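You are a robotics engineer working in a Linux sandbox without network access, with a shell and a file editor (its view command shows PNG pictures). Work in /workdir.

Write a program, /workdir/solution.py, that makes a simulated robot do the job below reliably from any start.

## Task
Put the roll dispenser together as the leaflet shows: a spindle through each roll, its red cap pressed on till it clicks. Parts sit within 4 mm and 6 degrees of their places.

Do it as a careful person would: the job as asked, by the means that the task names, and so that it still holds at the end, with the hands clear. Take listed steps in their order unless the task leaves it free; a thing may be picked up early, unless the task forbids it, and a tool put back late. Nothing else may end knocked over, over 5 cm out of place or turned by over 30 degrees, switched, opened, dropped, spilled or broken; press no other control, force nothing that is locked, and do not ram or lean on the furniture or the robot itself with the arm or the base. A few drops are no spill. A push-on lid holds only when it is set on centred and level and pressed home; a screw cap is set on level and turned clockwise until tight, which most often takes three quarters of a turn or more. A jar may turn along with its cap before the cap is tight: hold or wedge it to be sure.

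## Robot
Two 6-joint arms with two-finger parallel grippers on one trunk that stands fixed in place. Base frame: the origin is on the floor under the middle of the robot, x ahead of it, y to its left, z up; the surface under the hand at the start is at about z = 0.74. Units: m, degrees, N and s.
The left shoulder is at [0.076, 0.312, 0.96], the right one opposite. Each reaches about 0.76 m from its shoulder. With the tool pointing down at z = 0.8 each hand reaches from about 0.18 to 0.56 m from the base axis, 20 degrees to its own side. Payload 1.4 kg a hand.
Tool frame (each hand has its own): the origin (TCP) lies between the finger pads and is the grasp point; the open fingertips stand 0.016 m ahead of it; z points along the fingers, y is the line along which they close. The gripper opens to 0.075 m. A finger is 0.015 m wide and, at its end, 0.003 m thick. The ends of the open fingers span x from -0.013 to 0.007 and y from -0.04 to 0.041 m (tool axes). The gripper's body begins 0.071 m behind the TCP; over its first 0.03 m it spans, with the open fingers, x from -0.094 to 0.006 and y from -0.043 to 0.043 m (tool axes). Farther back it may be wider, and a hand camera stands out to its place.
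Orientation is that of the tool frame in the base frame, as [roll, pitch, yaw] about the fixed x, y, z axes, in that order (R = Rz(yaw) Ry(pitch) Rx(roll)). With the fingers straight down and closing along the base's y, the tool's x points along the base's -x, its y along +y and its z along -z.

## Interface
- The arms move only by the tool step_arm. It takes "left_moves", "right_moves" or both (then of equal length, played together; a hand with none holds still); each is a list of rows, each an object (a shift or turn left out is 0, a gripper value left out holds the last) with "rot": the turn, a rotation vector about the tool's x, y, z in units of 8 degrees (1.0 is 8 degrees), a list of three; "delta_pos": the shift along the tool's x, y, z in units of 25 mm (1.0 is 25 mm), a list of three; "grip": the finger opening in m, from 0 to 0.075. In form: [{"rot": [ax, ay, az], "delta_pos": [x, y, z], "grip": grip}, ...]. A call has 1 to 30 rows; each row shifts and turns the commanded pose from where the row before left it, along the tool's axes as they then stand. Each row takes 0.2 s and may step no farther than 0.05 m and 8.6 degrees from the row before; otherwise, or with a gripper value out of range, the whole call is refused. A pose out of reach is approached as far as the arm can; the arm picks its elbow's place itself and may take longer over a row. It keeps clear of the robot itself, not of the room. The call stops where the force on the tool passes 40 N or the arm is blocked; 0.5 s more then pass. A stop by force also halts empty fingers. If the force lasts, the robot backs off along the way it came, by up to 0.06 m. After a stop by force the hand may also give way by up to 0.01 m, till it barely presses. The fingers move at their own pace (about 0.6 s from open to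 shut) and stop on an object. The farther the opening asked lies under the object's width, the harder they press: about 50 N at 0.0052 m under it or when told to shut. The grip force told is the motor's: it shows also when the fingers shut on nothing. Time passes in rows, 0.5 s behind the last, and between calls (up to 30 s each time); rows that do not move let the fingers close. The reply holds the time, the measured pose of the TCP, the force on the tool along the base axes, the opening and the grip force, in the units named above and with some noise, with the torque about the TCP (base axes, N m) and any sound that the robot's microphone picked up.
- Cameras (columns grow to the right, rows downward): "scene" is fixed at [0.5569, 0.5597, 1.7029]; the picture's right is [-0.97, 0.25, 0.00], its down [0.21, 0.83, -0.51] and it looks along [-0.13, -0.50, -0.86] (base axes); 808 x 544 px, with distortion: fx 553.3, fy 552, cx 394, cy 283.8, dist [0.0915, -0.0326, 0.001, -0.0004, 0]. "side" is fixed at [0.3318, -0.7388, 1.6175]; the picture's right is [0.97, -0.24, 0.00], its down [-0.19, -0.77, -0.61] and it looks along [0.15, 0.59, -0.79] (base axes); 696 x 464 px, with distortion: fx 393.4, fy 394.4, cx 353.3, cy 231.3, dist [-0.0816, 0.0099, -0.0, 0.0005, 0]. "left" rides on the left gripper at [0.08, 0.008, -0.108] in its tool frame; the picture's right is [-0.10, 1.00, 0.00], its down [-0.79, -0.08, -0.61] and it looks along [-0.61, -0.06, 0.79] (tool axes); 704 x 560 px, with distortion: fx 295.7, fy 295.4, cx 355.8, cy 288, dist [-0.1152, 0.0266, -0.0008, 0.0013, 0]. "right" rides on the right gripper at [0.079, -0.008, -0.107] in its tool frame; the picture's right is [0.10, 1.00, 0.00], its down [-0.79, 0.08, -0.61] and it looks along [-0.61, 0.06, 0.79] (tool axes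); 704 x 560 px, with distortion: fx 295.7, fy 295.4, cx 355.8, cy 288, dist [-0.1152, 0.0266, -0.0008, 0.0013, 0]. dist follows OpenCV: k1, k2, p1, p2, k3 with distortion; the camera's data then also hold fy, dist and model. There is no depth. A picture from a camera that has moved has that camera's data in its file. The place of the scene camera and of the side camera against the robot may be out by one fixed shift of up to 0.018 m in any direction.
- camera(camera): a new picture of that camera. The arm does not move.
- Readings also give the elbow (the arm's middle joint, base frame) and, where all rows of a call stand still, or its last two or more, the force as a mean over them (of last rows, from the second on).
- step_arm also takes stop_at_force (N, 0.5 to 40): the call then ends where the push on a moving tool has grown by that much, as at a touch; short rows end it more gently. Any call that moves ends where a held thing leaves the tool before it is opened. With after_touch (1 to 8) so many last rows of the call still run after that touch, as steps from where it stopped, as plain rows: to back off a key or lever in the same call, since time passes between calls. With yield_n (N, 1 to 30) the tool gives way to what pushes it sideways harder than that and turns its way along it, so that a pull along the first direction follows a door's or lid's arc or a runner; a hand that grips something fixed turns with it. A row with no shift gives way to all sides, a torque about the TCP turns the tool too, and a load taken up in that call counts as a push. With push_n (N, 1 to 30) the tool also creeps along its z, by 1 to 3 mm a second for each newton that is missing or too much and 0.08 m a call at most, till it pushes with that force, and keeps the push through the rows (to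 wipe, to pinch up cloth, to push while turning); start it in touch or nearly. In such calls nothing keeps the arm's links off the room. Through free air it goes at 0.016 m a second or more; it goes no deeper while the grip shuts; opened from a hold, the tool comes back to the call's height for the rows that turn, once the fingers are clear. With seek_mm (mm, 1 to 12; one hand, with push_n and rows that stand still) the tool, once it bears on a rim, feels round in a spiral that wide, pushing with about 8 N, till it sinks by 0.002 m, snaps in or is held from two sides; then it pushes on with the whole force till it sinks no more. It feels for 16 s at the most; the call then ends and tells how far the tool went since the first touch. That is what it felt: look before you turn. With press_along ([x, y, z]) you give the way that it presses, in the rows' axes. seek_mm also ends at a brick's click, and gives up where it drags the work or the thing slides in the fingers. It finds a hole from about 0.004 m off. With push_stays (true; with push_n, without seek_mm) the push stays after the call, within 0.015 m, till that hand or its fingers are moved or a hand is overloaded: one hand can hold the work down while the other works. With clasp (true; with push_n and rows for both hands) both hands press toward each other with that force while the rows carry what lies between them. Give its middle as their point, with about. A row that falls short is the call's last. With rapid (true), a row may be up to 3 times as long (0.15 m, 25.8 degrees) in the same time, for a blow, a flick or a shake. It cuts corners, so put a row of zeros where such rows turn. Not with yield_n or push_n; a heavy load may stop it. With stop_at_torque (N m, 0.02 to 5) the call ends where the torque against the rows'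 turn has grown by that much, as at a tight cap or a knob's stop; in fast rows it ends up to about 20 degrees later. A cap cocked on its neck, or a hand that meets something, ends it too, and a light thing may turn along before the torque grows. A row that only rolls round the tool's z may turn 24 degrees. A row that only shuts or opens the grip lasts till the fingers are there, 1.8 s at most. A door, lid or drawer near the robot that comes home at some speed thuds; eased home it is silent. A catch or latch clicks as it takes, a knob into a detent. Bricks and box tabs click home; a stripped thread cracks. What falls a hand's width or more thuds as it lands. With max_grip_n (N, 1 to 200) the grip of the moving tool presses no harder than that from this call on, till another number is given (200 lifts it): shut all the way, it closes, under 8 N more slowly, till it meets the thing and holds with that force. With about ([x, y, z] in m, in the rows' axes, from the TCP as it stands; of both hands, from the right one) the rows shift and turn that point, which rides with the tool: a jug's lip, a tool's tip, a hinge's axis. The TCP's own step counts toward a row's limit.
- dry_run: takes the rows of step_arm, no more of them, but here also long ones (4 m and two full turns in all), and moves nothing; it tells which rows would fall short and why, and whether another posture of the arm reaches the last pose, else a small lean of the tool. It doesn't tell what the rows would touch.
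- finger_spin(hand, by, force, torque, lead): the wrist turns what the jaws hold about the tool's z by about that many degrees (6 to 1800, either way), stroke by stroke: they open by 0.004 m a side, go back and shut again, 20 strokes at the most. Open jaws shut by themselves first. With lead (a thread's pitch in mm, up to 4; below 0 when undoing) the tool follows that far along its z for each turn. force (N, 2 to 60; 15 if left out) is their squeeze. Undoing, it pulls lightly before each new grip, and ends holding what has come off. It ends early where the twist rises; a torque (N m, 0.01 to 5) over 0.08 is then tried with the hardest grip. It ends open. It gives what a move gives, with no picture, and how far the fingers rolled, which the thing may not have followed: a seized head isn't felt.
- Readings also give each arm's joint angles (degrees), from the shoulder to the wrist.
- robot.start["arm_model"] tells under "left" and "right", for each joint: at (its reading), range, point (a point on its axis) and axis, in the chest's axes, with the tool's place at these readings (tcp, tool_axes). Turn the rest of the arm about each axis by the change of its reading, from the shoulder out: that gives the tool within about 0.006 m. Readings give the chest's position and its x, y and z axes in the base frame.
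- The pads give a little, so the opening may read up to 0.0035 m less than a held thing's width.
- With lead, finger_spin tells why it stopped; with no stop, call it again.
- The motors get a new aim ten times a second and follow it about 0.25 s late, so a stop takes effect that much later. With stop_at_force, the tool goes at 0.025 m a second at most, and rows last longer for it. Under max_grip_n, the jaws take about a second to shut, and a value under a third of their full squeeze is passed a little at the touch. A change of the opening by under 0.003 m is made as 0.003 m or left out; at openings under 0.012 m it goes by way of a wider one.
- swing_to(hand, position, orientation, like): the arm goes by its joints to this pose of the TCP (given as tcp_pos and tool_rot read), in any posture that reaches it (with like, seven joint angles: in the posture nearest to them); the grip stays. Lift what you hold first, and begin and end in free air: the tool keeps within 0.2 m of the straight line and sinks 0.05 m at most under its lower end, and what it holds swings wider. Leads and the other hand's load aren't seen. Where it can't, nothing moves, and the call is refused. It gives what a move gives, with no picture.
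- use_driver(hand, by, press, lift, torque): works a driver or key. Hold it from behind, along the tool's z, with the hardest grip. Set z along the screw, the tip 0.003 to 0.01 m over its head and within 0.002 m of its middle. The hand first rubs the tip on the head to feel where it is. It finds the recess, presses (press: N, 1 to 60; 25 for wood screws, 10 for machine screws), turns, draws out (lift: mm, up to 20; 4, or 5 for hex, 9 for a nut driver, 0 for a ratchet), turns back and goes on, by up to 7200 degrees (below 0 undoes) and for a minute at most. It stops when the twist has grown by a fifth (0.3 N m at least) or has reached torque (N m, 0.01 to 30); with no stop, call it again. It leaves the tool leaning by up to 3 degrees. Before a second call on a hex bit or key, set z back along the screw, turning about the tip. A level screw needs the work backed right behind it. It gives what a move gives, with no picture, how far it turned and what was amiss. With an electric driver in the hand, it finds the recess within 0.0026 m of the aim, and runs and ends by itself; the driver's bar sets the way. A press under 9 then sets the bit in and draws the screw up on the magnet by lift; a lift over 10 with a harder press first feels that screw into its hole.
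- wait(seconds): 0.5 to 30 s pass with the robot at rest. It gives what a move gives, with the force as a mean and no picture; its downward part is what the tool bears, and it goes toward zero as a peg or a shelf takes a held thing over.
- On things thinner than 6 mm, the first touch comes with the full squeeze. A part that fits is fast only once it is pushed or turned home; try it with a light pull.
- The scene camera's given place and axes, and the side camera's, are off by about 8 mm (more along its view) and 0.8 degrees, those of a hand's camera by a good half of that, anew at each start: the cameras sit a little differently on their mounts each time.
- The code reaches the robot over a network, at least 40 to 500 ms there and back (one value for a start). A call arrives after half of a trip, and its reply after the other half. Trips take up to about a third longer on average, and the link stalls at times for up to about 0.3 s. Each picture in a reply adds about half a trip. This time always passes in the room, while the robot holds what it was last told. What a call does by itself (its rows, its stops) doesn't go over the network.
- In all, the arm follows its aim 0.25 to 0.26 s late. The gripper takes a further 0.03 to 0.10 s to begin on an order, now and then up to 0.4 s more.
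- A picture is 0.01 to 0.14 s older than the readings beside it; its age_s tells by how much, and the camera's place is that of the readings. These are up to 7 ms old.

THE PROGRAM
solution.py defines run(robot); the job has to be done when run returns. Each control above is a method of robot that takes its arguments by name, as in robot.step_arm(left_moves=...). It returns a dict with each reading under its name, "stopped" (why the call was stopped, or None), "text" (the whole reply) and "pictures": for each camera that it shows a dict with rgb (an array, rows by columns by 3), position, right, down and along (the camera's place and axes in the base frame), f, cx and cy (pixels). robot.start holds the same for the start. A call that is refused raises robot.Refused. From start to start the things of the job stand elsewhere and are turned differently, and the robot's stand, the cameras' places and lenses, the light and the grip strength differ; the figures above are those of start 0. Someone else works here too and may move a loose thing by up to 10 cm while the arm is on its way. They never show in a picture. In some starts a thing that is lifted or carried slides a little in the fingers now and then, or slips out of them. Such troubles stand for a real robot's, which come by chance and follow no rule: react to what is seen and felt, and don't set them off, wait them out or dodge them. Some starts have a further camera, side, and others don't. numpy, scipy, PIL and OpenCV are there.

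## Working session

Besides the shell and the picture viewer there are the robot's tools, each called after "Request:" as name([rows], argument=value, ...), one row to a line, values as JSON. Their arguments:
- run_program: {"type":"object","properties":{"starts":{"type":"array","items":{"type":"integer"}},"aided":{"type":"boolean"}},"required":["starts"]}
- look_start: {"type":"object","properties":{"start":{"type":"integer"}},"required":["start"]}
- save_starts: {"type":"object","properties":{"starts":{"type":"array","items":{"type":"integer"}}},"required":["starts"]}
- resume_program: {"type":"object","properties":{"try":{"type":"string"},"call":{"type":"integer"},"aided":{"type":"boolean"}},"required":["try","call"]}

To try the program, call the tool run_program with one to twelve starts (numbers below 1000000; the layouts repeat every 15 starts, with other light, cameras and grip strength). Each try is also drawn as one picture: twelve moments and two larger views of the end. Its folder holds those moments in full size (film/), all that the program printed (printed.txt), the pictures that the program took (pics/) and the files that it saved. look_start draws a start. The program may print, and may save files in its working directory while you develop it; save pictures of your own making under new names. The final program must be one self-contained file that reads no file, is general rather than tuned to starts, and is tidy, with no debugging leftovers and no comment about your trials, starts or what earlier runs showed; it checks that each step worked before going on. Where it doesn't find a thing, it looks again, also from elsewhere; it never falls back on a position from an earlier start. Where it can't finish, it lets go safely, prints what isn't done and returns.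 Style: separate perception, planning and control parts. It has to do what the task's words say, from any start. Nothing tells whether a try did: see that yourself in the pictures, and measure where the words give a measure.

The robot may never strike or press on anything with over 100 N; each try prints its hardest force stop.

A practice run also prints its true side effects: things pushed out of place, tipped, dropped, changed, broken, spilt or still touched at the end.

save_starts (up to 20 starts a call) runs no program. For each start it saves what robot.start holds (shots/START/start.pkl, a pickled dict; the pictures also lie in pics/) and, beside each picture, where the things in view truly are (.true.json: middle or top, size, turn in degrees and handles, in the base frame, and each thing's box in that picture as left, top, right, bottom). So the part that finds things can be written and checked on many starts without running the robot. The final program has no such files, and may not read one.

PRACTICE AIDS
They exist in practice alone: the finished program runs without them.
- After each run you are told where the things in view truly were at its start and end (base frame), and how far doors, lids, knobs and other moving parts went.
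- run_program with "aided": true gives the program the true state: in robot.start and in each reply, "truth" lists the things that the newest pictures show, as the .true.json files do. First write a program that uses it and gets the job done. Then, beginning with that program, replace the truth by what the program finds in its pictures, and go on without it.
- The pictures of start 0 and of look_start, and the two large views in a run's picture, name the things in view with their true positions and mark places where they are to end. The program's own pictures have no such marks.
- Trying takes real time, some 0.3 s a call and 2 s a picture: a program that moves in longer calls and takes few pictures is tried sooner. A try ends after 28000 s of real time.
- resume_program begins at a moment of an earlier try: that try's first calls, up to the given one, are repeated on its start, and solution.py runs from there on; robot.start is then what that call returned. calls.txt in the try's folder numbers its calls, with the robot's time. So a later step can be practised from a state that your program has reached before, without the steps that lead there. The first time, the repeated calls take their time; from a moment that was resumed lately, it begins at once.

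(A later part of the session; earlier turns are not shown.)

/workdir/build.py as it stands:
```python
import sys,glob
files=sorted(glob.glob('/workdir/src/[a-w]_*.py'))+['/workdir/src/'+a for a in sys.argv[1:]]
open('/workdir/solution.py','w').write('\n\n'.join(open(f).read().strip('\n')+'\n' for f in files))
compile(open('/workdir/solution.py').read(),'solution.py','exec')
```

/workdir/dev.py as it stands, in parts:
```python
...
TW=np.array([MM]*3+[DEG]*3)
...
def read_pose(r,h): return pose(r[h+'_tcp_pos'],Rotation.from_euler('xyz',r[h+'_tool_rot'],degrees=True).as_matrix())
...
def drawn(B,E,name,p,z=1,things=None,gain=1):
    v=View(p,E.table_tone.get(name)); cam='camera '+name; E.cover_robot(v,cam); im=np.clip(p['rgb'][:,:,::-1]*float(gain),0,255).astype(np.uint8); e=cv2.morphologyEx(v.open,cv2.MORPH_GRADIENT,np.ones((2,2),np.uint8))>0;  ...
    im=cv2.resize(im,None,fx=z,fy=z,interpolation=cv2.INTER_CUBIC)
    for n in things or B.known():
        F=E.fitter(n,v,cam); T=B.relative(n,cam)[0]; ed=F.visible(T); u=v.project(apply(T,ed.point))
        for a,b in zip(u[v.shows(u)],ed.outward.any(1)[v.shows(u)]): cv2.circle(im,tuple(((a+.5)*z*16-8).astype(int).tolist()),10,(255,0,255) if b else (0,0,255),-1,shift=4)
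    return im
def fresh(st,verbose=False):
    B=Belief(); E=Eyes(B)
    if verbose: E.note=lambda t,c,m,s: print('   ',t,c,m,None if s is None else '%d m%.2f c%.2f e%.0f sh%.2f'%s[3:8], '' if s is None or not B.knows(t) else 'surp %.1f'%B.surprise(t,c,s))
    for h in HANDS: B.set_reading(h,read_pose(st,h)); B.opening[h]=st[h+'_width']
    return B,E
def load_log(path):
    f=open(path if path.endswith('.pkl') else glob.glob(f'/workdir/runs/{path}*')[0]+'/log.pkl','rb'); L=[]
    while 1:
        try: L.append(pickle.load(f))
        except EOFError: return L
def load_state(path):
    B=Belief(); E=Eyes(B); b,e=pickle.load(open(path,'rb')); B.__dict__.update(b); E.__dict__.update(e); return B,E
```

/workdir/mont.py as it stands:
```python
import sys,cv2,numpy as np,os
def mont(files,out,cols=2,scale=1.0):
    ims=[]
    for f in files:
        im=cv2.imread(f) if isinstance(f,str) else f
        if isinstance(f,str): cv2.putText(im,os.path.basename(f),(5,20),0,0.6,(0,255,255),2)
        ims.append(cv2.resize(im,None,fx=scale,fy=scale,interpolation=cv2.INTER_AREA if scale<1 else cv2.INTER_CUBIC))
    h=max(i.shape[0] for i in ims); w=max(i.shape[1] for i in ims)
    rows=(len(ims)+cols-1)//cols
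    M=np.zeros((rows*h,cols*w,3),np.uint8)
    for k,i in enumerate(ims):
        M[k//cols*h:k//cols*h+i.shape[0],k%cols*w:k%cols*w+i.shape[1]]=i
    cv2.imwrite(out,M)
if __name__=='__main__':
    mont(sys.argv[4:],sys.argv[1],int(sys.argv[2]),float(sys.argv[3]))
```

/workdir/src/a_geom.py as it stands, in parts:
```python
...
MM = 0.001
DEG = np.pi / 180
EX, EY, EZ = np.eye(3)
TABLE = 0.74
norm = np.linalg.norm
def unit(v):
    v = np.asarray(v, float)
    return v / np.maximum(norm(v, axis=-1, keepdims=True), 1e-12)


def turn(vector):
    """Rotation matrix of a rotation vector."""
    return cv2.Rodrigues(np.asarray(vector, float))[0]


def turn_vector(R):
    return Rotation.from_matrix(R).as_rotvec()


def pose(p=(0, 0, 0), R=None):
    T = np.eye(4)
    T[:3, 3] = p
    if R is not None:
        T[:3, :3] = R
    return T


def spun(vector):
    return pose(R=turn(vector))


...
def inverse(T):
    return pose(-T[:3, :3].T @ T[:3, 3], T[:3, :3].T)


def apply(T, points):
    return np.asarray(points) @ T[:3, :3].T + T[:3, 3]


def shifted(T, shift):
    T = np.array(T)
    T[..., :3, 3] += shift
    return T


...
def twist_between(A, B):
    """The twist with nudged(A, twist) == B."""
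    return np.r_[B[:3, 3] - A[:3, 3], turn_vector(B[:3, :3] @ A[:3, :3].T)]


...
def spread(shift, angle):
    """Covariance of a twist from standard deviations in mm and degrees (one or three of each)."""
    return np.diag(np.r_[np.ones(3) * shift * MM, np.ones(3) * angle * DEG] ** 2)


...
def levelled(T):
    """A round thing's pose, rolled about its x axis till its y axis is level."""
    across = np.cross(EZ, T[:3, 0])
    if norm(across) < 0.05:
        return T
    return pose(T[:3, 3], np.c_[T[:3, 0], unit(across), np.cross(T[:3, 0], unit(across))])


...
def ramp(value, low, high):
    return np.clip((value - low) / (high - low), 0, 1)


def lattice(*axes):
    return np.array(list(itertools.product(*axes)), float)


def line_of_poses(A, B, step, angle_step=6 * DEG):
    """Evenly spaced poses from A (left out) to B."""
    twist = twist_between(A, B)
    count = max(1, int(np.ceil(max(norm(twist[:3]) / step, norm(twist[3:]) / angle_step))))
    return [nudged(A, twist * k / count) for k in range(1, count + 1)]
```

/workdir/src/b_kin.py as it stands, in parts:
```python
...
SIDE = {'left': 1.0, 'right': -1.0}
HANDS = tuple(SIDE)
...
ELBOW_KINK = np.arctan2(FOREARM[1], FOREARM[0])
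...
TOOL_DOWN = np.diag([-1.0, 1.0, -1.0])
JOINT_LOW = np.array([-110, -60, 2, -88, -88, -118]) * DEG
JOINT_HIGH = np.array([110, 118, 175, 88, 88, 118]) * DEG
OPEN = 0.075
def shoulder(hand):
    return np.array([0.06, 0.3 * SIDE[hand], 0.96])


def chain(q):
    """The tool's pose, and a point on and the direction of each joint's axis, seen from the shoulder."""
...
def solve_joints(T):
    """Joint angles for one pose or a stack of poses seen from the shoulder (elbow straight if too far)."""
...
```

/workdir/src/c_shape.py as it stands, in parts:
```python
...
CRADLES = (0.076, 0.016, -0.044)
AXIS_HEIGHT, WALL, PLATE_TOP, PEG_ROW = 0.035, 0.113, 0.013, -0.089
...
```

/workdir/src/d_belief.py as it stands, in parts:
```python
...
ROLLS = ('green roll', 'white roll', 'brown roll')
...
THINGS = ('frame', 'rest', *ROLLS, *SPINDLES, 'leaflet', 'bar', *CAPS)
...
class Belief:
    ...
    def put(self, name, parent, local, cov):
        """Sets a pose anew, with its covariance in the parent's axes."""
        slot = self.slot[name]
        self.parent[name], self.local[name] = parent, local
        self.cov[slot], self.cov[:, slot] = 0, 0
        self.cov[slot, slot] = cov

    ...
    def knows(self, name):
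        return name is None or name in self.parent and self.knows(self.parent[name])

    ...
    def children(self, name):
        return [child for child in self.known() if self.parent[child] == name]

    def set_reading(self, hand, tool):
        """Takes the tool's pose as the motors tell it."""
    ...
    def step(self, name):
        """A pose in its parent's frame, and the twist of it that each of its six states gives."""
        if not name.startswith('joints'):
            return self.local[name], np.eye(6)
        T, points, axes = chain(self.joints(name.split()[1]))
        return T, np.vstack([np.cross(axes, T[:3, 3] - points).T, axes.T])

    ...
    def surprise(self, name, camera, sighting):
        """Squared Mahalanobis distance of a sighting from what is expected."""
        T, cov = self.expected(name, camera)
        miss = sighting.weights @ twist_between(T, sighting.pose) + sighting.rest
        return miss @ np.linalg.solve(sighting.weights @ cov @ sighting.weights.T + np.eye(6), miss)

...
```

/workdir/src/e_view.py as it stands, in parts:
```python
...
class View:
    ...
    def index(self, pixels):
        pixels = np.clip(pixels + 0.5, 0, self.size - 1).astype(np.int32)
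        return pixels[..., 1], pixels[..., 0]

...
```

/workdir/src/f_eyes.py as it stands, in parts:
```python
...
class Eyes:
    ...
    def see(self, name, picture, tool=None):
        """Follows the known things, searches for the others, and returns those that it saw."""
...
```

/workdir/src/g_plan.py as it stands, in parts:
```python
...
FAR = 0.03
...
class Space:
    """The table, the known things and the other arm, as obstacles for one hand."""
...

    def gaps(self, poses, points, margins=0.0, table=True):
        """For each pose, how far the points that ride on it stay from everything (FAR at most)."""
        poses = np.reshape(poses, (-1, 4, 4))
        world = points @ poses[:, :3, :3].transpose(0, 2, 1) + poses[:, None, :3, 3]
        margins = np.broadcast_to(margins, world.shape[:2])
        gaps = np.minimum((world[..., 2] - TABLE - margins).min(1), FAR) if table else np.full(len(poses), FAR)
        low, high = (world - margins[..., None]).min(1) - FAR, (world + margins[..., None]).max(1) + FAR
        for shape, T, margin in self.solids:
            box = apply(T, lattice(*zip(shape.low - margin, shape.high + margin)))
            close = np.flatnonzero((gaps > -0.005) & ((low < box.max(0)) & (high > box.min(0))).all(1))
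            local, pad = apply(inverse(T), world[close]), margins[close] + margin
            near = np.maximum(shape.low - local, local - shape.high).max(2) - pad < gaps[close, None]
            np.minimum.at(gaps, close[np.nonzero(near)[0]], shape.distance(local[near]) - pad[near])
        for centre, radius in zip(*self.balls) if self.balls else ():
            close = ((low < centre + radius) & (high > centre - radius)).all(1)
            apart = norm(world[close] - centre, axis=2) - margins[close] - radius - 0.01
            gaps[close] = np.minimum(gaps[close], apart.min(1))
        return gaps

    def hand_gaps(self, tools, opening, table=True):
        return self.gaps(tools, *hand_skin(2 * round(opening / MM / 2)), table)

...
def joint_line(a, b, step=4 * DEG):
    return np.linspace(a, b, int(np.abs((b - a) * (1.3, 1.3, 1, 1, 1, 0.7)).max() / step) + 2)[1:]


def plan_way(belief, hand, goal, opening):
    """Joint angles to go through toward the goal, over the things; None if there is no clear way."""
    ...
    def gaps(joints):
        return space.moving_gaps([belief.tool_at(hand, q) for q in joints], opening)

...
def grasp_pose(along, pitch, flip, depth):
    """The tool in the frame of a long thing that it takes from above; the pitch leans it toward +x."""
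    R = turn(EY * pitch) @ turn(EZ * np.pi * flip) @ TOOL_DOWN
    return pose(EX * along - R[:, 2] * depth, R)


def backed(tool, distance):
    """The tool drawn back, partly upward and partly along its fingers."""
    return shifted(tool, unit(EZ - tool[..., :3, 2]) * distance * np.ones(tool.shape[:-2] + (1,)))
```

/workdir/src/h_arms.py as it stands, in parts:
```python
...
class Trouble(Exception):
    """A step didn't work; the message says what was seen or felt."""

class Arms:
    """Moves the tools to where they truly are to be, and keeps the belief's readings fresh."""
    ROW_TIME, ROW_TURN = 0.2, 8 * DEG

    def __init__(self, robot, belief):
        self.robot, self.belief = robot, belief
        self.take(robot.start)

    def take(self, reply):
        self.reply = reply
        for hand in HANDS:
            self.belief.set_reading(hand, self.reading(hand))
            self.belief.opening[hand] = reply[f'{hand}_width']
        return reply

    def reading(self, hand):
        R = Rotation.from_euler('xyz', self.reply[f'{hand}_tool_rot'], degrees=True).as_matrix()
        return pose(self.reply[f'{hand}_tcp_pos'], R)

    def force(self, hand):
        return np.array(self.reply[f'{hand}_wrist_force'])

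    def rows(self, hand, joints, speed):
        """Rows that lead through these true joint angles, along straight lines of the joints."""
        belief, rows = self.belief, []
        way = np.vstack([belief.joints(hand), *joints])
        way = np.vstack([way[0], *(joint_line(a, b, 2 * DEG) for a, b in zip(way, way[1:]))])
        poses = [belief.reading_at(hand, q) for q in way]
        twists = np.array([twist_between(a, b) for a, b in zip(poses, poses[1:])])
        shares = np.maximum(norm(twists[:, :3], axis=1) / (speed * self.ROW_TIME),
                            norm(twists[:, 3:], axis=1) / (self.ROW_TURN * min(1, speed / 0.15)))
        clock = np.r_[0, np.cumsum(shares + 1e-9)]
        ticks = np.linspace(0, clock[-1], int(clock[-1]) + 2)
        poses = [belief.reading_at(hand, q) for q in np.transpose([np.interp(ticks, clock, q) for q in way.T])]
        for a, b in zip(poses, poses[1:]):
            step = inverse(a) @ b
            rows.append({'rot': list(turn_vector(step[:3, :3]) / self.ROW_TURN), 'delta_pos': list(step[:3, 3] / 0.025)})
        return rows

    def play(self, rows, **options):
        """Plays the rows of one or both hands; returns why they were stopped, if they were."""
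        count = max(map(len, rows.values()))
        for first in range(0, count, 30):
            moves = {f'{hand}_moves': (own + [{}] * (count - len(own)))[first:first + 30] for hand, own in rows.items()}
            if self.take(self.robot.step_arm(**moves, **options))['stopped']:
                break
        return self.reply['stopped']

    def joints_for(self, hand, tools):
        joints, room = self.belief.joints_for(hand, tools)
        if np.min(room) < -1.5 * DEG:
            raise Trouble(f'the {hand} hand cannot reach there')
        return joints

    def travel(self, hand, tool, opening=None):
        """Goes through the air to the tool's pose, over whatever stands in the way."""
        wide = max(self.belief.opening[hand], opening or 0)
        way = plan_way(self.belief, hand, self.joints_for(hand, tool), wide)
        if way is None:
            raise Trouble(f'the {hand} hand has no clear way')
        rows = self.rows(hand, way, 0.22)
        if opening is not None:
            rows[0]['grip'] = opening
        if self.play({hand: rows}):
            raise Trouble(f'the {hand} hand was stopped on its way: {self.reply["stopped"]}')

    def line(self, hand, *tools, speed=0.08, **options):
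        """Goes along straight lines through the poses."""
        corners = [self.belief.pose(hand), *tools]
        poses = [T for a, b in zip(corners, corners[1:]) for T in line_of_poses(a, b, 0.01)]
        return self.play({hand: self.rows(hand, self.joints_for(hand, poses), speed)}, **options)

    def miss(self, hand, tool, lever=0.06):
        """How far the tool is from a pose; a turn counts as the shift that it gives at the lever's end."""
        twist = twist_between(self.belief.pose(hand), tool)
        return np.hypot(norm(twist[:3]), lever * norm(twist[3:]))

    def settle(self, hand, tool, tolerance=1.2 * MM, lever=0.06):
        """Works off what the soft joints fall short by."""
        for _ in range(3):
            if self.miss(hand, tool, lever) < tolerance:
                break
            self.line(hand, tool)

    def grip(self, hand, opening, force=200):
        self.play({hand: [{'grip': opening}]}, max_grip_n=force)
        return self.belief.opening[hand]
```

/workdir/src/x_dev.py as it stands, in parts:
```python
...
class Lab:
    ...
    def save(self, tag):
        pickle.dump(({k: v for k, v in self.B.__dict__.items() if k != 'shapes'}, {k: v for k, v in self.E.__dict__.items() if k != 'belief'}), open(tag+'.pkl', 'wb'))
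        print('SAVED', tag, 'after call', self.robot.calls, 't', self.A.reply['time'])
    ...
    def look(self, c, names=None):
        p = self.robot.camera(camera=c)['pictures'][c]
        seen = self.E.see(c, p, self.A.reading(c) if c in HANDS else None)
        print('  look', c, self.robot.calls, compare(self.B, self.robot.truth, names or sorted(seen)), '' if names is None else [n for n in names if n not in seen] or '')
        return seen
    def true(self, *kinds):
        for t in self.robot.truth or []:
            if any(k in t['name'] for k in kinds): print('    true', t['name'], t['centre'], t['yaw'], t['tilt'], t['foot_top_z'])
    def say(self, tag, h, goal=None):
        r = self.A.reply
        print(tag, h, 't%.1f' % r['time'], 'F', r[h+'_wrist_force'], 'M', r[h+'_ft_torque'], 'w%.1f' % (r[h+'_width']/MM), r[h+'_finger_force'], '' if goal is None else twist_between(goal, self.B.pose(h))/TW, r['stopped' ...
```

View /workdir/v/a.png

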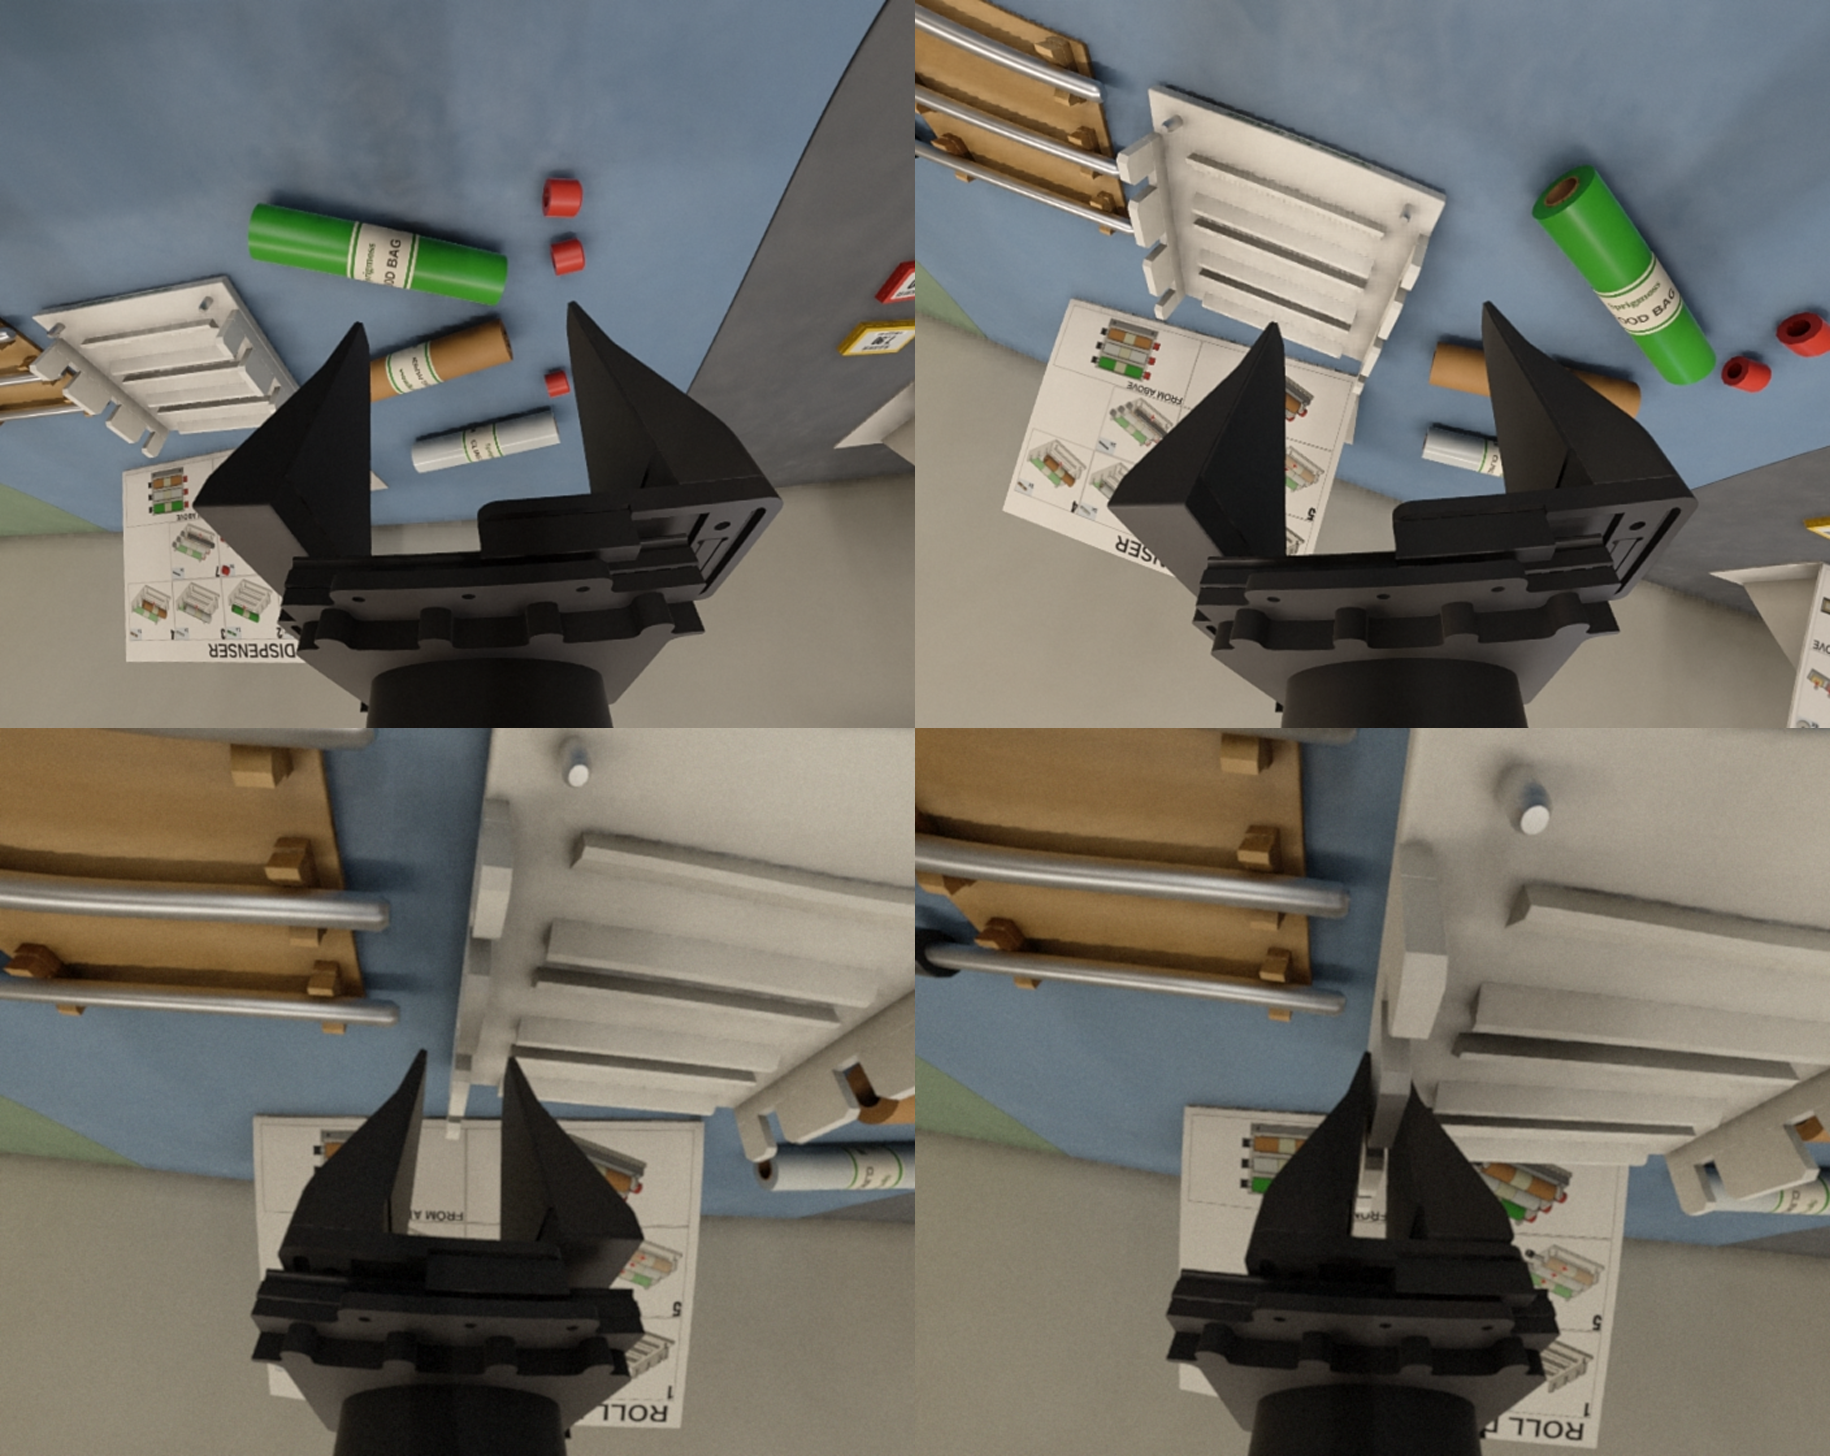

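```bash
cd /workdir; cat > t4.py <<'EOF'
exec(open('dev.py').read())
L=load_log(sys.argv[1]); np.set_printoptions(precision=1)
cmd={h:read_pose(L[0][2],h) for h in HANDS}
for k,(name,kw,r) in enumerate(L):
    if name!='step_arm': continue
    for h in HANDS:
        rows=kw.get(h+'_moves')
        if not rows: continue
        for w in rows: cmd[h]=cmd[h]@pose(np.array(w.get('delta_pos',(0,0,0)))*.025,turn(np.array(w.get('rot',(0,0,0)))*8*DEG))
        T=read_pose(r,h); q=solve_joints(shifted(T,-shoulder(h))); qc=solve_joints(shifted(cmd[h],-shoulder(h)))
        _,p,a=chain(q); Tq=chain(q)[0]; J=np.vstack([np.cross(a,Tq[:3,3]-p).T,a.T]); tau=J.T@np.r_[r[h+'_wrist_force'],r[h+'_ft_torque']]
        print(k,h[0],len(rows),twist_between(cmd[h],T)/TW,'dq',np.round((q-qc)/DEG,1),'tau',tau,r['stopped'] or '')
EOF
python3 t4.py 005
```

```text
1 l 5 [-1.1  1.2 -0.4  0.2  0.  -0.3] dq [ 0.1 -0.2  0.3 -0.1  0.1 -0.5] tau [-0.1 -0.   0.2  0.2  0.  -0. ] 
3 r 8 [-1.1 -0.7  1.7 -0.3  0.5  0.1] dq [ 0.1  0.1 -0.5  0.7 -0.5  0. ] tau [-0.   0.  -0.4 -0.3 -0.1 -0. ] 
4 l 6 [-1.3 -0.5  1.4 -0.1  0.1 -0.4] dq [-0.1 -0.2 -0.1  0.3 -0.2 -0.2] tau [ 0.1 -0.   0.7  0.7  0.  -0.1] 
6 l 8 [-0.  -1.9 -0.8  0.1 -0.2  0.1] dq [-0.4 -0.4  0.5 -0.4 -0.   0.5] tau [-0.1  0.  -0.5 -0.5 -0.1  0. ] 
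7 r 3 [-3.4  0.9  2.2 -0.5  0.3  0.1] dq [ 0.3 -0.6  0.2  0.6 -0.5 -0.1] tau [ 0.2  0.1  0.7  0.6  0.1 -0.1] 
9 r 6 [-1.3  0.   1.6  0.2  0.   0.4] dq [-0.  -0.3  0.   0.2  0.3  0.3] tau [0.2 0.6 1.3 0.8 0.  0.1] 
11 r 4 [-0.5  0.7  1.3  0.5  0.2 -0.4] dq [-0.1 -0.1 -0.1  0.2  0.4 -0.5] tau [-0.2  0.9  1.8  1.3 -0.   0.1] 
13 r 2 [ 0.2  0.9  1.   0.3  0.3 -0.6] dq [-0.   0.2 -0.7  0.7  0.1 -0.7] tau [-0.4 -0.   0.5  0.5 -0.1  0.1] 
15 r 5 [-1.4 -0.2  1.3 -0.1  0.2 -0.4] dq [ 0.1 -0.3  0.1  0.4 -0.3 -0.4] tau [0.2 0.1 0.8 0.7 0.  0.1] 
16 r 1 [-0.3 -1.   1.5 -0.2 -0.2 -0.3] dq [ 0.  -0.4  0.3 -0.1 -0.4 -0.2] tau [0.5 0.5 1.  0.7 0.2 0. ] 
17 r 1 [ 0.9 -0.5  1.4 -0.2 -0.3 -0.2] dq [ 0.  -0.2  0.  -0.1 -0.4 -0. ] tau [-0.2  0.4  1.   0.8 -0.1  0.1] 
18 r 1 [-0.3 -1.1 -0.6 -0.5 -0.2  0.1] dq [ 0.1 -0.1  0.3 -0.2 -0.5  0.2] tau [ 0.2 -0.7 -0.9 -0.5  0.1 -0. ] 
19 r 1 [-0.1 -1.4  0.3 -0.2  0.1 -0.1] dq [-0.1 -0.1 -0.   0.2 -0.1  0. ] tau [-0.   0.1  0.6  0.4  0.  -0. ] 
20 r 4 [-10.1 -11.9 -13.1  -3.3   2.1  -0.1] dq [-0.   0.7  1.1  1.4 -1.9  0.7] tau [-0.1  5.7  3.3  0.7 -0.6  0.2] 
22 r 6 [-14.6 -21.  -16.3  -6.4   3.7   0.4] dq [-0.1  1.1  0.3  4.3 -3.6  2.2] tau [-0.2  5.1  1.7 -0.6 -0.9  0.3] 
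25 r 8 [-19.5 -24.5 -16.7  -7.4   4.5   1.7] dq [ 0.   1.1  0.4  5.9 -2.4  3. ] tau [ 0.2  4.9  2.6  0.5 -0.7  0.5] 
27 r 7 [-17.9 -25.2 -13.4  -7.2   4.    1.3] dq [-0.1  0.6  0.2  6.2 -2.5  2.8] tau [-0.1  3.9  3.   1.4 -0.5  0.5] 
28 r 1 [-11.3 -15.6  -8.6  -4.    2.6   0.1] dq [-0.1  0.2  0.3  3.7 -1.4  1. ] tau [-0.5  0.8  0.8  0.4 -0.3  0.1] 
29 r 5 [ 1.9  0.5  0.3  0.2 -0.1 -0.5] dq [-0.1  0.2 -0.3 -0.1 -0.1 -0.4] tau [ 0.  -0.2 -0.9 -0.6  0.  -0.1] 
```

```bash
cd /workdir; cat > t5.py <<'EOF'
exec(open('dev.py').read())
L=load_log('005'); h='right'
for k,c in ((20,(.523,.015,.765)),(22,(.526,.014,.80)),(25,(.401,.031,.80))):
    T=read_pose(L[k][2],h); q=solve_joints(shifted(T,-shoulder(h))); _,p,a=chain(q); p=p+shoulder(h)
    print(k,(np.cross(a,np.array(c)-p)@(0,0,-10.)))
EOF
python3 t5.py
```

```text
20 [ 0.    5.34  3.3   0.94 -0.76  0.42]
22 [ 0.    5.36  3.4   0.95 -0.77  0.43]
25 [ 0.    4.5   3.34  1.13 -0.66  0.44]
```

```bash
cd /workdir; python3 - <<'EOF'
s=open('src/g_plan.py').read()
s=s[:s.index("def backed(")]
s=s.replace("def gaps(self, poses, points, margins=0.0, table=True):","def gaps(self, poses, points, margins=0.0, table=1.0):")
s=s.replace('''        """For each pose, how far the points that ride on it stay from everything (FAR at most)."""''','''        """For each pose, how far its points stay from everything (FAR at most); table scales the height."""''')
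s=s.replace("gaps = np.minimum((world[..., 2] - TABLE - margins).min(1), FAR) if table else np.full(len(poses), FAR)","gaps = np.minimum((world[..., 2] - TABLE - margins).min(1) * table, FAR)")
s=s.replace("def hand_gaps(self, tools, opening, table=True):","def hand_gaps(self, tools, opening, table=1.0):")
s+='''def backed(tool, distance):
    """The tool drawn back along its fingers."""
    return tool @ pose(EZ * -distance)


HOVER = 0.065
# One end of a transfer: its choices, each a row of poses of the thing (the first is where the fingers
# close or open), what each choice costs, the fingers' opening, and what may be touched.
Station = namedtuple('Station', 'places costs opening skip')
Choice = namedtuple('Choice', 'cost hand grasp picks')


def tools_at(station, grasps):
    """Tool poses by grasp, choice and step; the last two steps lead away along the fingers."""
    tools = station.places @ np.reshape(grasps, (-1, 1, 1, 4, 4))
    return np.concatenate([tools, backed(tools[:, :, :1], 0.03), backed(tools[:, :, :1], HOVER)], 2)


def reach_costs(belief, hand, tools):
    room = belief.joints_for(hand, tools)[1].min(-1)
    return np.where(room > 2 * DEG, 2 * ramp(room, 10 * DEG, 2 * DEG) ** 2, np.inf)


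def cheapest(space, station, tools, costs, limit=np.inf):
    """The cost and number of the station's best choice, with its clearance counted in."""
    best = limit, None
    for k in np.argsort(costs):
        if costs[k] >= best[0]:
            break
        gap = space.hand_gaps(tools[k, :1], station.opening, table=2.5)[0]
        if gap > 1.5 * MM:
            gap = space.hand_gaps(tools[k], station.opening, table=2.5).min()
        if gap > 1.5 * MM:
            best = min(best, (costs[k] + 3 * ramp(gap, 8 * MM, 1.5 * MM) ** 2, k), key=lambda entry: entry[0])
    return best if best[1] is not None else (np.inf, None)


def choose_grasp(belief, hands, grasps, grasp_costs, stations, other_arm=False):
    """The hand, the grasp and the choice at each station that cost the least together, or None."""
    entries, best = [], Choice(np.inf, None, None, None)
    tools = [tools_at(station, grasps) for station in stations]
    for hand in hands:
        costs = [station.costs + reach_costs(belief, hand, T) for station, T in zip(stations, tools)]
        spaces = [Space(belief, hand, station.skip, other_arm) for station in stations]
        bounds = grasp_costs + sum(c.min(1) for c in costs)
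        entries += [(bounds[g], g, hand, costs, spaces) for g in np.flatnonzero(np.isfinite(bounds))]
    for total, g, hand, costs, spaces in sorted(entries, key=lambda entry: entry[0]):
        if total >= best.cost - 0.1:
            break
        picks = []
        for station, T, c, space in zip(stations, tools, costs, spaces):
            if total < best.cost:
                total -= c[g].min()
                cost, k = cheapest(space, station, T[g], c[g], best.cost - total)
                total, picks = total + cost, picks + [k]
        if total < best.cost:
            best = Choice(total, hand, grasps[g], picks)
    return best if best.hand else None


def grasps_of(alongs, pitches, depth, along_cost, pitch_cost, flips=(0, 1)):
    """All grasps of these places (mm) and pitches (degrees), and their costs."""
    table = lattice(alongs, pitches, flips)
    grasps = np.array([grasp_pose(along * MM, pitch * DEG, flip, depth) for along, pitch, flip in table])
    return grasps, along_cost(table[:, 0]) + pitch_cost(table[:, 1])


def round_station(rows, opening, skip, leans=range(-42, 43, 7), lifts=(0,), lean_unit=30):
    """A station for a round thing: any of these rows of poses, taken from any side, if need be a little high."""
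    table = lattice(range(len(rows)), leans, lifts)
    places = [shifted(np.array(rows[int(k)]) @ spun(EX * lean * DEG), EZ * lift * MM) for k, lean, lift in table]
    return Station(np.array(places), (table[:, 1] / lean_unit) ** 2 + (table[:, 2] / 4) ** 2, opening, skip)


def upright_grasp(local):
    """The tool as seen from the round thing in it, rolled about the thing's axis till it stands above."""
    grasp = inverse(local)
    return spun(EX * -np.arctan2(grasp[1, 2], -grasp[2, 2])) @ grasp
'''
open('src/g_plan.py','w').write(s)

s=open('src/h_arms.py').read()
a=s.index('class Arms'); 
s=s[:a]+'''class Arms:
    """Moves the tools to where they truly are to be, and keeps the belief's readings fresh.

    The joints are springs: under a load, each motor's aim leads its joint by some angle.
    """
    ROW_TIME, ROW_TURN, ROW_SHIFT = 0.2, 8 * DEG, 0.025

    def __init__(self, robot, belief):
        self.robot, self.belief = robot, belief
        self.take(robot.start)
        self.aim = dict(belief.read_joints)

    def take(self, reply):
        self.reply = reply
        for hand in HANDS:
            self.belief.set_reading(hand, self.reading(hand))
            self.belief.opening[hand] = reply[f'{hand}_width']

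    def reading(self, hand):
        R = Rotation.from_euler('xyz', self.reply[f'{hand}_tool_rot'], degrees=True).as_matrix()
        return pose(self.reply[f'{hand}_tcp_pos'], R)

    def lead(self, hand):
        return self.aim[hand] - self.belief.read_joints[hand]

    def aims(self, hand, joints, speed, lead=None):
        """The motors' aims, row by row, that go through these true joint angles and end with this lead."""
        way = np.vstack([self.belief.joints(hand), *joints]) - self.belief.local[f'joints {hand}']
        way = np.vstack([way[0], *(joint_line(a, b, 2 * DEG) for a, b in zip(way, way[1:]))])
        way += np.linspace(self.lead(hand), self.lead(hand) if lead is None else lead, len(way))
        way = np.clip(way, JOINT_LOW + (0, 0, ELBOW_KINK, 0, 0, 0), JOINT_HIGH)
        poses = [chain(q)[0] for q in way]
        twists = np.array([twist_between(a, b) for a, b in zip(poses, poses[1:])])
        shares = np.maximum(norm(twists[:, :3], axis=1) / (speed * self.ROW_TIME),
                            norm(twists[:, 3:], axis=1) / (self.ROW_TURN * min(1, speed / 0.15)))
        clock = np.r_[0, np.cumsum(shares + 1e-9)]
        ticks = np.linspace(0, clock[-1], int(clock[-1]) + 2)[1:]
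        return list(np.transpose([np.interp(ticks, clock, q) for q in way.T]))

    def rows(self, hand, aims):
        poses = [chain(q)[0] for q in [self.aim[hand], *aims]]
        steps = [inverse(a) @ b for a, b in zip(poses, poses[1:])]
        return [{'rot': list(turn_vector(step[:3, :3]) / self.ROW_TURN),
                 'delta_pos': list(step[:3, 3] / self.ROW_SHIFT)} for step in steps]

    def play(self, aims, grips=None, **options):
        """Moves one hand or both through their aims; returns why they were stopped, if they were."""
        count = max(map(len, aims.values()))
        aims = {hand: own + own[-1:] * (count - len(own)) for hand, own in aims.items()}
        for first in range(0, count, 30):
            moves = {f'{hand}_moves': self.rows(hand, own[first:first + 30]) for hand, own in aims.items()}
            for hand, opening in (grips or {}).items():
                moves[f'{hand}_moves'][0]['grip'] = opening
            self.take(self.robot.step_arm(**moves, **options))
            for hand, own in aims.items():
                self.aim[hand] = self.belief.read_joints[hand] if self.reply['stopped'] else own[:first + 30][-1]
            if self.reply['stopped']:
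                break
        return self.reply['stopped']

    def joints_for(self, hand, tools):
        joints, room = self.belief.joints_for(hand, tools)
        if np.min(room) < -1.5 * DEG:
            raise Trouble(f'the {hand} hand cannot reach there')
        return joints

    def travel(self, hand, tool, opening=None, speed=0.22):
        """Goes through the air to the tool's pose, over whatever stands in the way."""
        way = plan_way(self.belief, hand, self.joints_for(hand, tool), max(self.belief.opening[hand], opening or 0))
        if way is None:
            raise Trouble(f'the {hand} hand has no clear way')
        empty = not self.belief.children(hand)
        if self.play({hand: self.aims(hand, way, speed, np.zeros(6) if empty else None)}, opening and {hand: opening}):
            raise Trouble(f'the {hand} hand was stopped on its way: {self.reply["stopped"]}')
        if empty and np.abs(self.lead(hand)).max() > 1.2 * DEG:
            self.aim[hand] = self.belief.read_joints[hand]

    def line(self, hand, *tools, speed=0.08, lead=None, **options):
        """Goes along straight lines through the poses."""
        corners = [self.belief.pose(hand), *tools]
        poses = [T for a, b in zip(corners, corners[1:]) for T in line_of_poses(a, b, 0.01)]
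        return self.play({hand: self.aims(hand, self.joints_for(hand, poses), speed, lead)}, **options)

    def miss(self, hand, tool, points=((0, 0, 0),)):
        """How far the worst of these points of the tool's frame is from where the pose would have it."""
        return norm(apply(self.belief.pose(hand), points) - apply(tool, points), axis=1).max()

    def settle(self, hand, tool, tolerance=1.5 * MM, points=((0, 0, 0),)):
        """Works off what the soft joints fall short by."""
        for _ in range(3):
            if self.miss(hand, tool, points) > tolerance:
                self.line(hand, tool)

    def grip(self, hand, opening, force=200):
        self.play({hand: [self.aim[hand]]}, {hand: opening}, max_grip_n=force)
        return self.belief.opening[hand]
'''
open('src/h_arms.py','w').write(s)
EOF
cat > src/x_e2.py <<'EOF'
PARK = {h: pose((0.27, 0.42*SIDE[h], 0.97), TOOL_DOWN) for h in HANDS}
HALF = spun(EZ*np.pi)
def grabbed(B, name, h, cov):
    T = inverse(B.pose(h)) @ B.pose(name)
    x = unit(T[:3, 0]*(1, 0, 1)); y = EY*np.sign(T[1, 1])
    B.put(name, h, pose(T[:3, 3]*(1, 0, 1), np.c_[x, y, np.cross(x, y)]), cov)
def roll_ends(B, k):
    S = B.pose('frame') @ pose((0, CRADLES[k], AXIS_HEIGHT))
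    return round_station([[T, shifted(T, EZ*.055)] for T in (S, S @ HALF)], .053, (ROLLS[k],))
def do_roll(L, k):
    B, A = L.B, L.A; n = ROLLS[k]
    G, C = grasps_of(range(-60, 61, 15), range(-45, 46, 9), .006, lambda a: (a/30)**2, lambda p: (p/30)**2)
    def pick_end(): return round_station([[levelled(B.pose(n))]], .060, (n,), lifts=(0, 2.5, 5))
    t = time.time(); ch = choose_grasp(B, HANDS, G, C, [pick_end(), roll_ends(B, k)])
    h = ch.hand; g = ch.grasp
    print(n, h, 'cost %.1f' % ch.cost, g[:3, 3]/MM, g[:3, 2], ch.picks, 'plan %.1fs' % (time.time()-t))
    T = pick_end().places[ch.picks[0], 0] @ g
    A.travel(h, backed(T, HOVER), .060); L.look(h, [n])
    T = pick_end().places[ch.picks[0], 0] @ g
    A.line(h, backed(T, .03), T); L.say('down', h, T); A.settle(h, T, 2*MM)
    A.grip(h, 0, 20); L.say('shut', h, T)
    grabbed(B, n, h, spread((1.5, .5, 1.5), (1, 2, .7))); before = B.local[n]
    A.line(h, shifted(backed(T, .03), EZ*.04)); L.say('lift', h); print('   lead', A.lead(h)/DEG)
    L.look(h, [n]); print('   in hand', twist_between(before, B.local[n])/TW); L.true('refill')
    def place():
        g = upright_grasp(B.local[n]); end = roll_ends(B, k)
        ch = choose_grasp(B, [h], g[None], np.zeros(1), [end], True)
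        return end.places[ch.picks[0]] @ g
    P = place()
    A.travel(h, P[1]); L.look(h, [n, 'frame'])
    P = place()
    A.line(h, shifted(P[0], EZ*.05)); A.settle(h, shifted(P[0], EZ*.05)); L.say('over', h, shifted(P[0], EZ*.05))
    A.line(h, shifted(P[0], EZ*.008), speed=.05); L.say('near', h, shifted(P[0], EZ*.008))
    A.line(h, shifted(P[0], EZ*-.001), speed=.05); L.say('in', h, P[0])
    A.grip(h, .053); L.say('open', h, P[0])
    B.put(n, 'frame', pose((0, CRADLES[k], AXIS_HEIGHT)), spread((3, 1, 1), .7))
    A.line(h, backed(P[0], .03), backed(P[0], .08), lead=np.zeros(6)); L.look(h, [n, 'frame']); L.true('refill', 'frame')
    print('   in frame', twist_between(pose((0, CRADLES[k], AXIS_HEIGHT)), B.local[n])/TW)
    return h
def run(robot):
    L = Lab(robot, '/workdir/runs/005_start7/moved.pkl'); B, A = L.B, L.A
    A.travel('right', PARK['right'], OPEN); L.look('right')
    for k in range(3):
        h = do_roll(L, k); L.save('roll%d' % k)
    A.travel(h, PARK[h], OPEN); L.look('scene'); L.save('rolls')
EOF
python3 build.py x_dev.py x_e2.py; cat > t6.py <<'EOF'
exec(open('dev.py').read()); exec(open('src/x_e2.py').read())
B,E=load_state('runs/005_start7/moved.pkl')
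G, C = grasps_of(range(-60, 61, 15), range(-45, 46, 9), .006, lambda a: (a/30)**2, lambda p: (p/30)**2)
for k,n in enumerate(ROLLS):
    t=time.time(); ch=choose_grasp(B,HANDS,G,C,[round_station([[levelled(B.pose(n))]], .060, (n,), lifts=(0, 2.5, 5)),roll_ends(B,k)]); print(n,ch and (ch.cost,ch.hand,ch.grasp[:3,3]/MM,ch.grasp[:3,2],ch.picks),time.time()-t)
    B.put(n,'frame',pose((0,CRADLES[k],AXIS_HEIGHT)),spread(1,1))
EOF
python3 t6.py
```

```text
green roll (np.float64(3.2032665599325396), 'left', array([-1.85,  0.  ,  5.71]), array([ 0.31,  0.  , -0.95]), [np.int64(18), np.int64(6)]) 4.703270673751831Traceback (most recent call last):
  File "/workdir/t6.py", line 5, in <module>
    t=time.time(); ch=choose_grasp(B,HANDS,G,C,[round_station([[levelled(B.pose(n))]], .060, (n,), lifts=(0, 2.5, 5)),roll_ends(B,k)]); print(n,ch and (ch.cost,ch.hand,ch.grasp[:3,3]/MM,ch.grasp[:3,2],ch.picks),time.time()-t)
                                                                         ~~~~~~^^^
  File "/workdir/src/d_belief.py", line 89, in pose
    return np.eye(4) if name is None else self.pose(self.parent[name]) @ self.step(name)[0]
                                                    ~~~~~~~~~~~^^^^^^
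KeyError: 'white roll'
```

```bash
cd /workdir; cat > t7.py <<'EOF'
exec(open('dev.py').read())
L=load_log(sys.argv[1]); st=L[0][2]; B,E=fresh(st); N=int(sys.argv[2]); who=sys.argv[3:]
E.note=lambda t,c,m,s: (t in who) and print('   ',t,c,m,None if s is None else '%d m%.2f c%.2f e%.0f sh%.2f'%s[3:8], '' if s is None or not B.knows(t) else 'surp %.1f'%B.surprise(t,c,s))
for c in ('scene','side','right','left'): E.see(c,st['pictures'][c],read_pose(st,c) if c in HANDS else None)
ims=[]
for k,(name,kw,r) in enumerate(L[1:N],1):
    if name=='camera':
        c=kw['camera']; t=time.time(); E.see(c,r['pictures'][c]); print(k,c,'%.1fs'%(time.time()-t),[n for n in THINGS if not B.knows(n)]); ims.append(drawn(B,E,c,r['pictures'][c]))
    else:
        for h in HANDS: B.set_reading(h,read_pose(r,h)); B.opening[h]=r[h+'_width']
mont(ims,'v/a.png',3,.9)
EOF
python3 t7.py 005 16 'white roll' 'cap 1' leaflet; python3 -m cProfile -s tottime t6.py 2>&1 | head -16
```

```text
    white roll camera scene search 287 m0.85 c0.69 e214 sh1.00 surp 1.5
    leaflet camera scene search 176 m0.26 c0.75 e-46 sh0.90 surp 3.8
    leaflet camera scene search 273 m0.35 c0.95 e-24 sh1.00 surp 0.3
    leaflet camera scene search 186 m0.23 c0.88 e-45 sh0.95 surp 5.1
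    leaflet camera scene search 197 m0.49 c0.75 e27 sh1.00 surp 3.8
    cap 1 camera scene search 88 m0.89 c1.00 e72 sh1.00 surp 4.2
    cap 1 camera scene search 98 m0.46 c0.98 e13 sh1.00 surp 3.7
    cap 1 camera scene search 98 m0.43 c0.95 e8 sh1.00 surp 2.0
    cap 1 camera scene search 101 m0.75 c1.00 e61 sh1.00 surp 6.7
    white roll camera side False 273 m0.96 c0.79 e257 sh1.00 surp 0.7
    cap 1 camera side False 74 m1.00 c1.00 e74 sh1.00 surp 9.8
    leaflet camera side search 273 m1.00 c0.91 e271 sh1.00 surp 1.1
    white roll camera right False 60 m0.98 c0.53 e56 sh0.21 surp 1.5
    cap 1 camera right False 88 m0.77 c1.00 e56 sh1.00 surp 3.3
    white roll camera right True 60 m0.98 c0.53 e56 sh0.21 surp 1.2
    leaflet camera left False 67 m1.00 c1.00 e67 sh0.30 surp 0.6
    cap 1 camera left False 47 m0.60 c1.00 e17 sh0.43 surp 2.3
    leaflet camera left True 67 m1.00 c1.00 e67 sh0.30 surp 0.6
    white roll camera left False 211 m0.97 c0.52 e199 sh1.00 surp 3.2
    leaflet camera left False 67 m1.00 c1.00 e67 sh0.34 surp 0.9
    cap 1 camera left False 49 m0.98 c1.00 e47 sh0.66 surp 7.2
    white roll camera left True 211 m0.97 c0.52 e200 sh1.00 surp 2.7
    leaflet camera left True 67 m1.00 c1.00 e67 sh0.35 surp 0.8
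2 left 0.8s []
    white roll camera left False 117 m0.95 c0.46 e106 sh0.49 surp 3.0
    leaflet camera left False 97 m0.99 c1.00 e95 sh0.75 surp 0.7
    white roll camera left True 102 m0.99 c0.42 e99 sh0.45 surp 2.5
5 left 0.7s []
    white roll camera right False 254 m0.84 c0.36 e182 sh0.91 surp 1.3
    leaflet camera right False 73 m0.99 c1.00 e67 sh0.45 surp 1.4
    white roll camera right True 252 m0.81 c0.36 e169 sh0.90 surp 2.4
8 right 0.6s []
    white roll camera right False 257 m0.85 c0.37 e178 sh0.91 surp 1.7
    leaflet camera right False 92 m0.97 c1.00 e83 sh0.72 surp 0.4
    white roll camera right True 259 m0.66 c0.36 e98 sh0.92 surp 54.4
10 right 0.6s []
    white roll camera right False 233 m0.83 c0.38 e155 sh0.83 surp 0.6
    leaflet camera right False 75 m0.93 c1.00 e62 sh0.42 surp 0.4
    white roll camera right True 236 m0.53 c0.39 e38 sh0.84 surp 310.4
12 right 0.8s []
    white roll camera right False 211 m0.83 c0.41 e133 sh0.75 surp 1.3
    leaflet camera right False 65 m0.98 c1.00 e58 sh0.36 surp 0.3
    white roll camera right True 229 m0.48 c0.42 e15 sh0.82 surp 830.7
14 right 0.9s []
green roll (np.float64(3.2032665599325396), 'left', array([-1.85,  0.  ,  5.71]), array([ 0.31,  0.  , -0.95]), [np.int64(18), np.int64(6)]) 5.215100526809692
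         1482220 function calls (1467515 primitive calls) in 6.256 seconds

   Ordered by: internal time

   ncalls  tottime  percall  cumtime  percall filename:lineno(function)
     1255    1.279    0.001    4.350    0.003 g_plan.py:34(gaps)
    93004    1.152    0.000    1.152    0.000 {method 'reduce' of 'numpy.ufunc' objects}
    13825    0.499    0.000    1.206    0.000 c_shape.py:95(distance)
    27610    0.358    0.000    0.367    0.000 a_geom.py:59(apply)
      276    0.266    0.001    0.266    0.001 {method 'argsort' of 'numpy.ndarray' objects}
    16265    0.241    0.000    0.241    0.000 {built-in method numpy.array}
    13813    0.171    0.000    0.363    0.000 a_geom.py:55(inverse)
    14200    0.095    0.000    0.127    0.000 _twodim_base_impl.py:176(eye)
    14506    0.089    0.000    0.317    0.000 a_geom.py:116(lattice)
        4    0.072    0.018    0.638    0.159 c_shape.py:82(skin)
```

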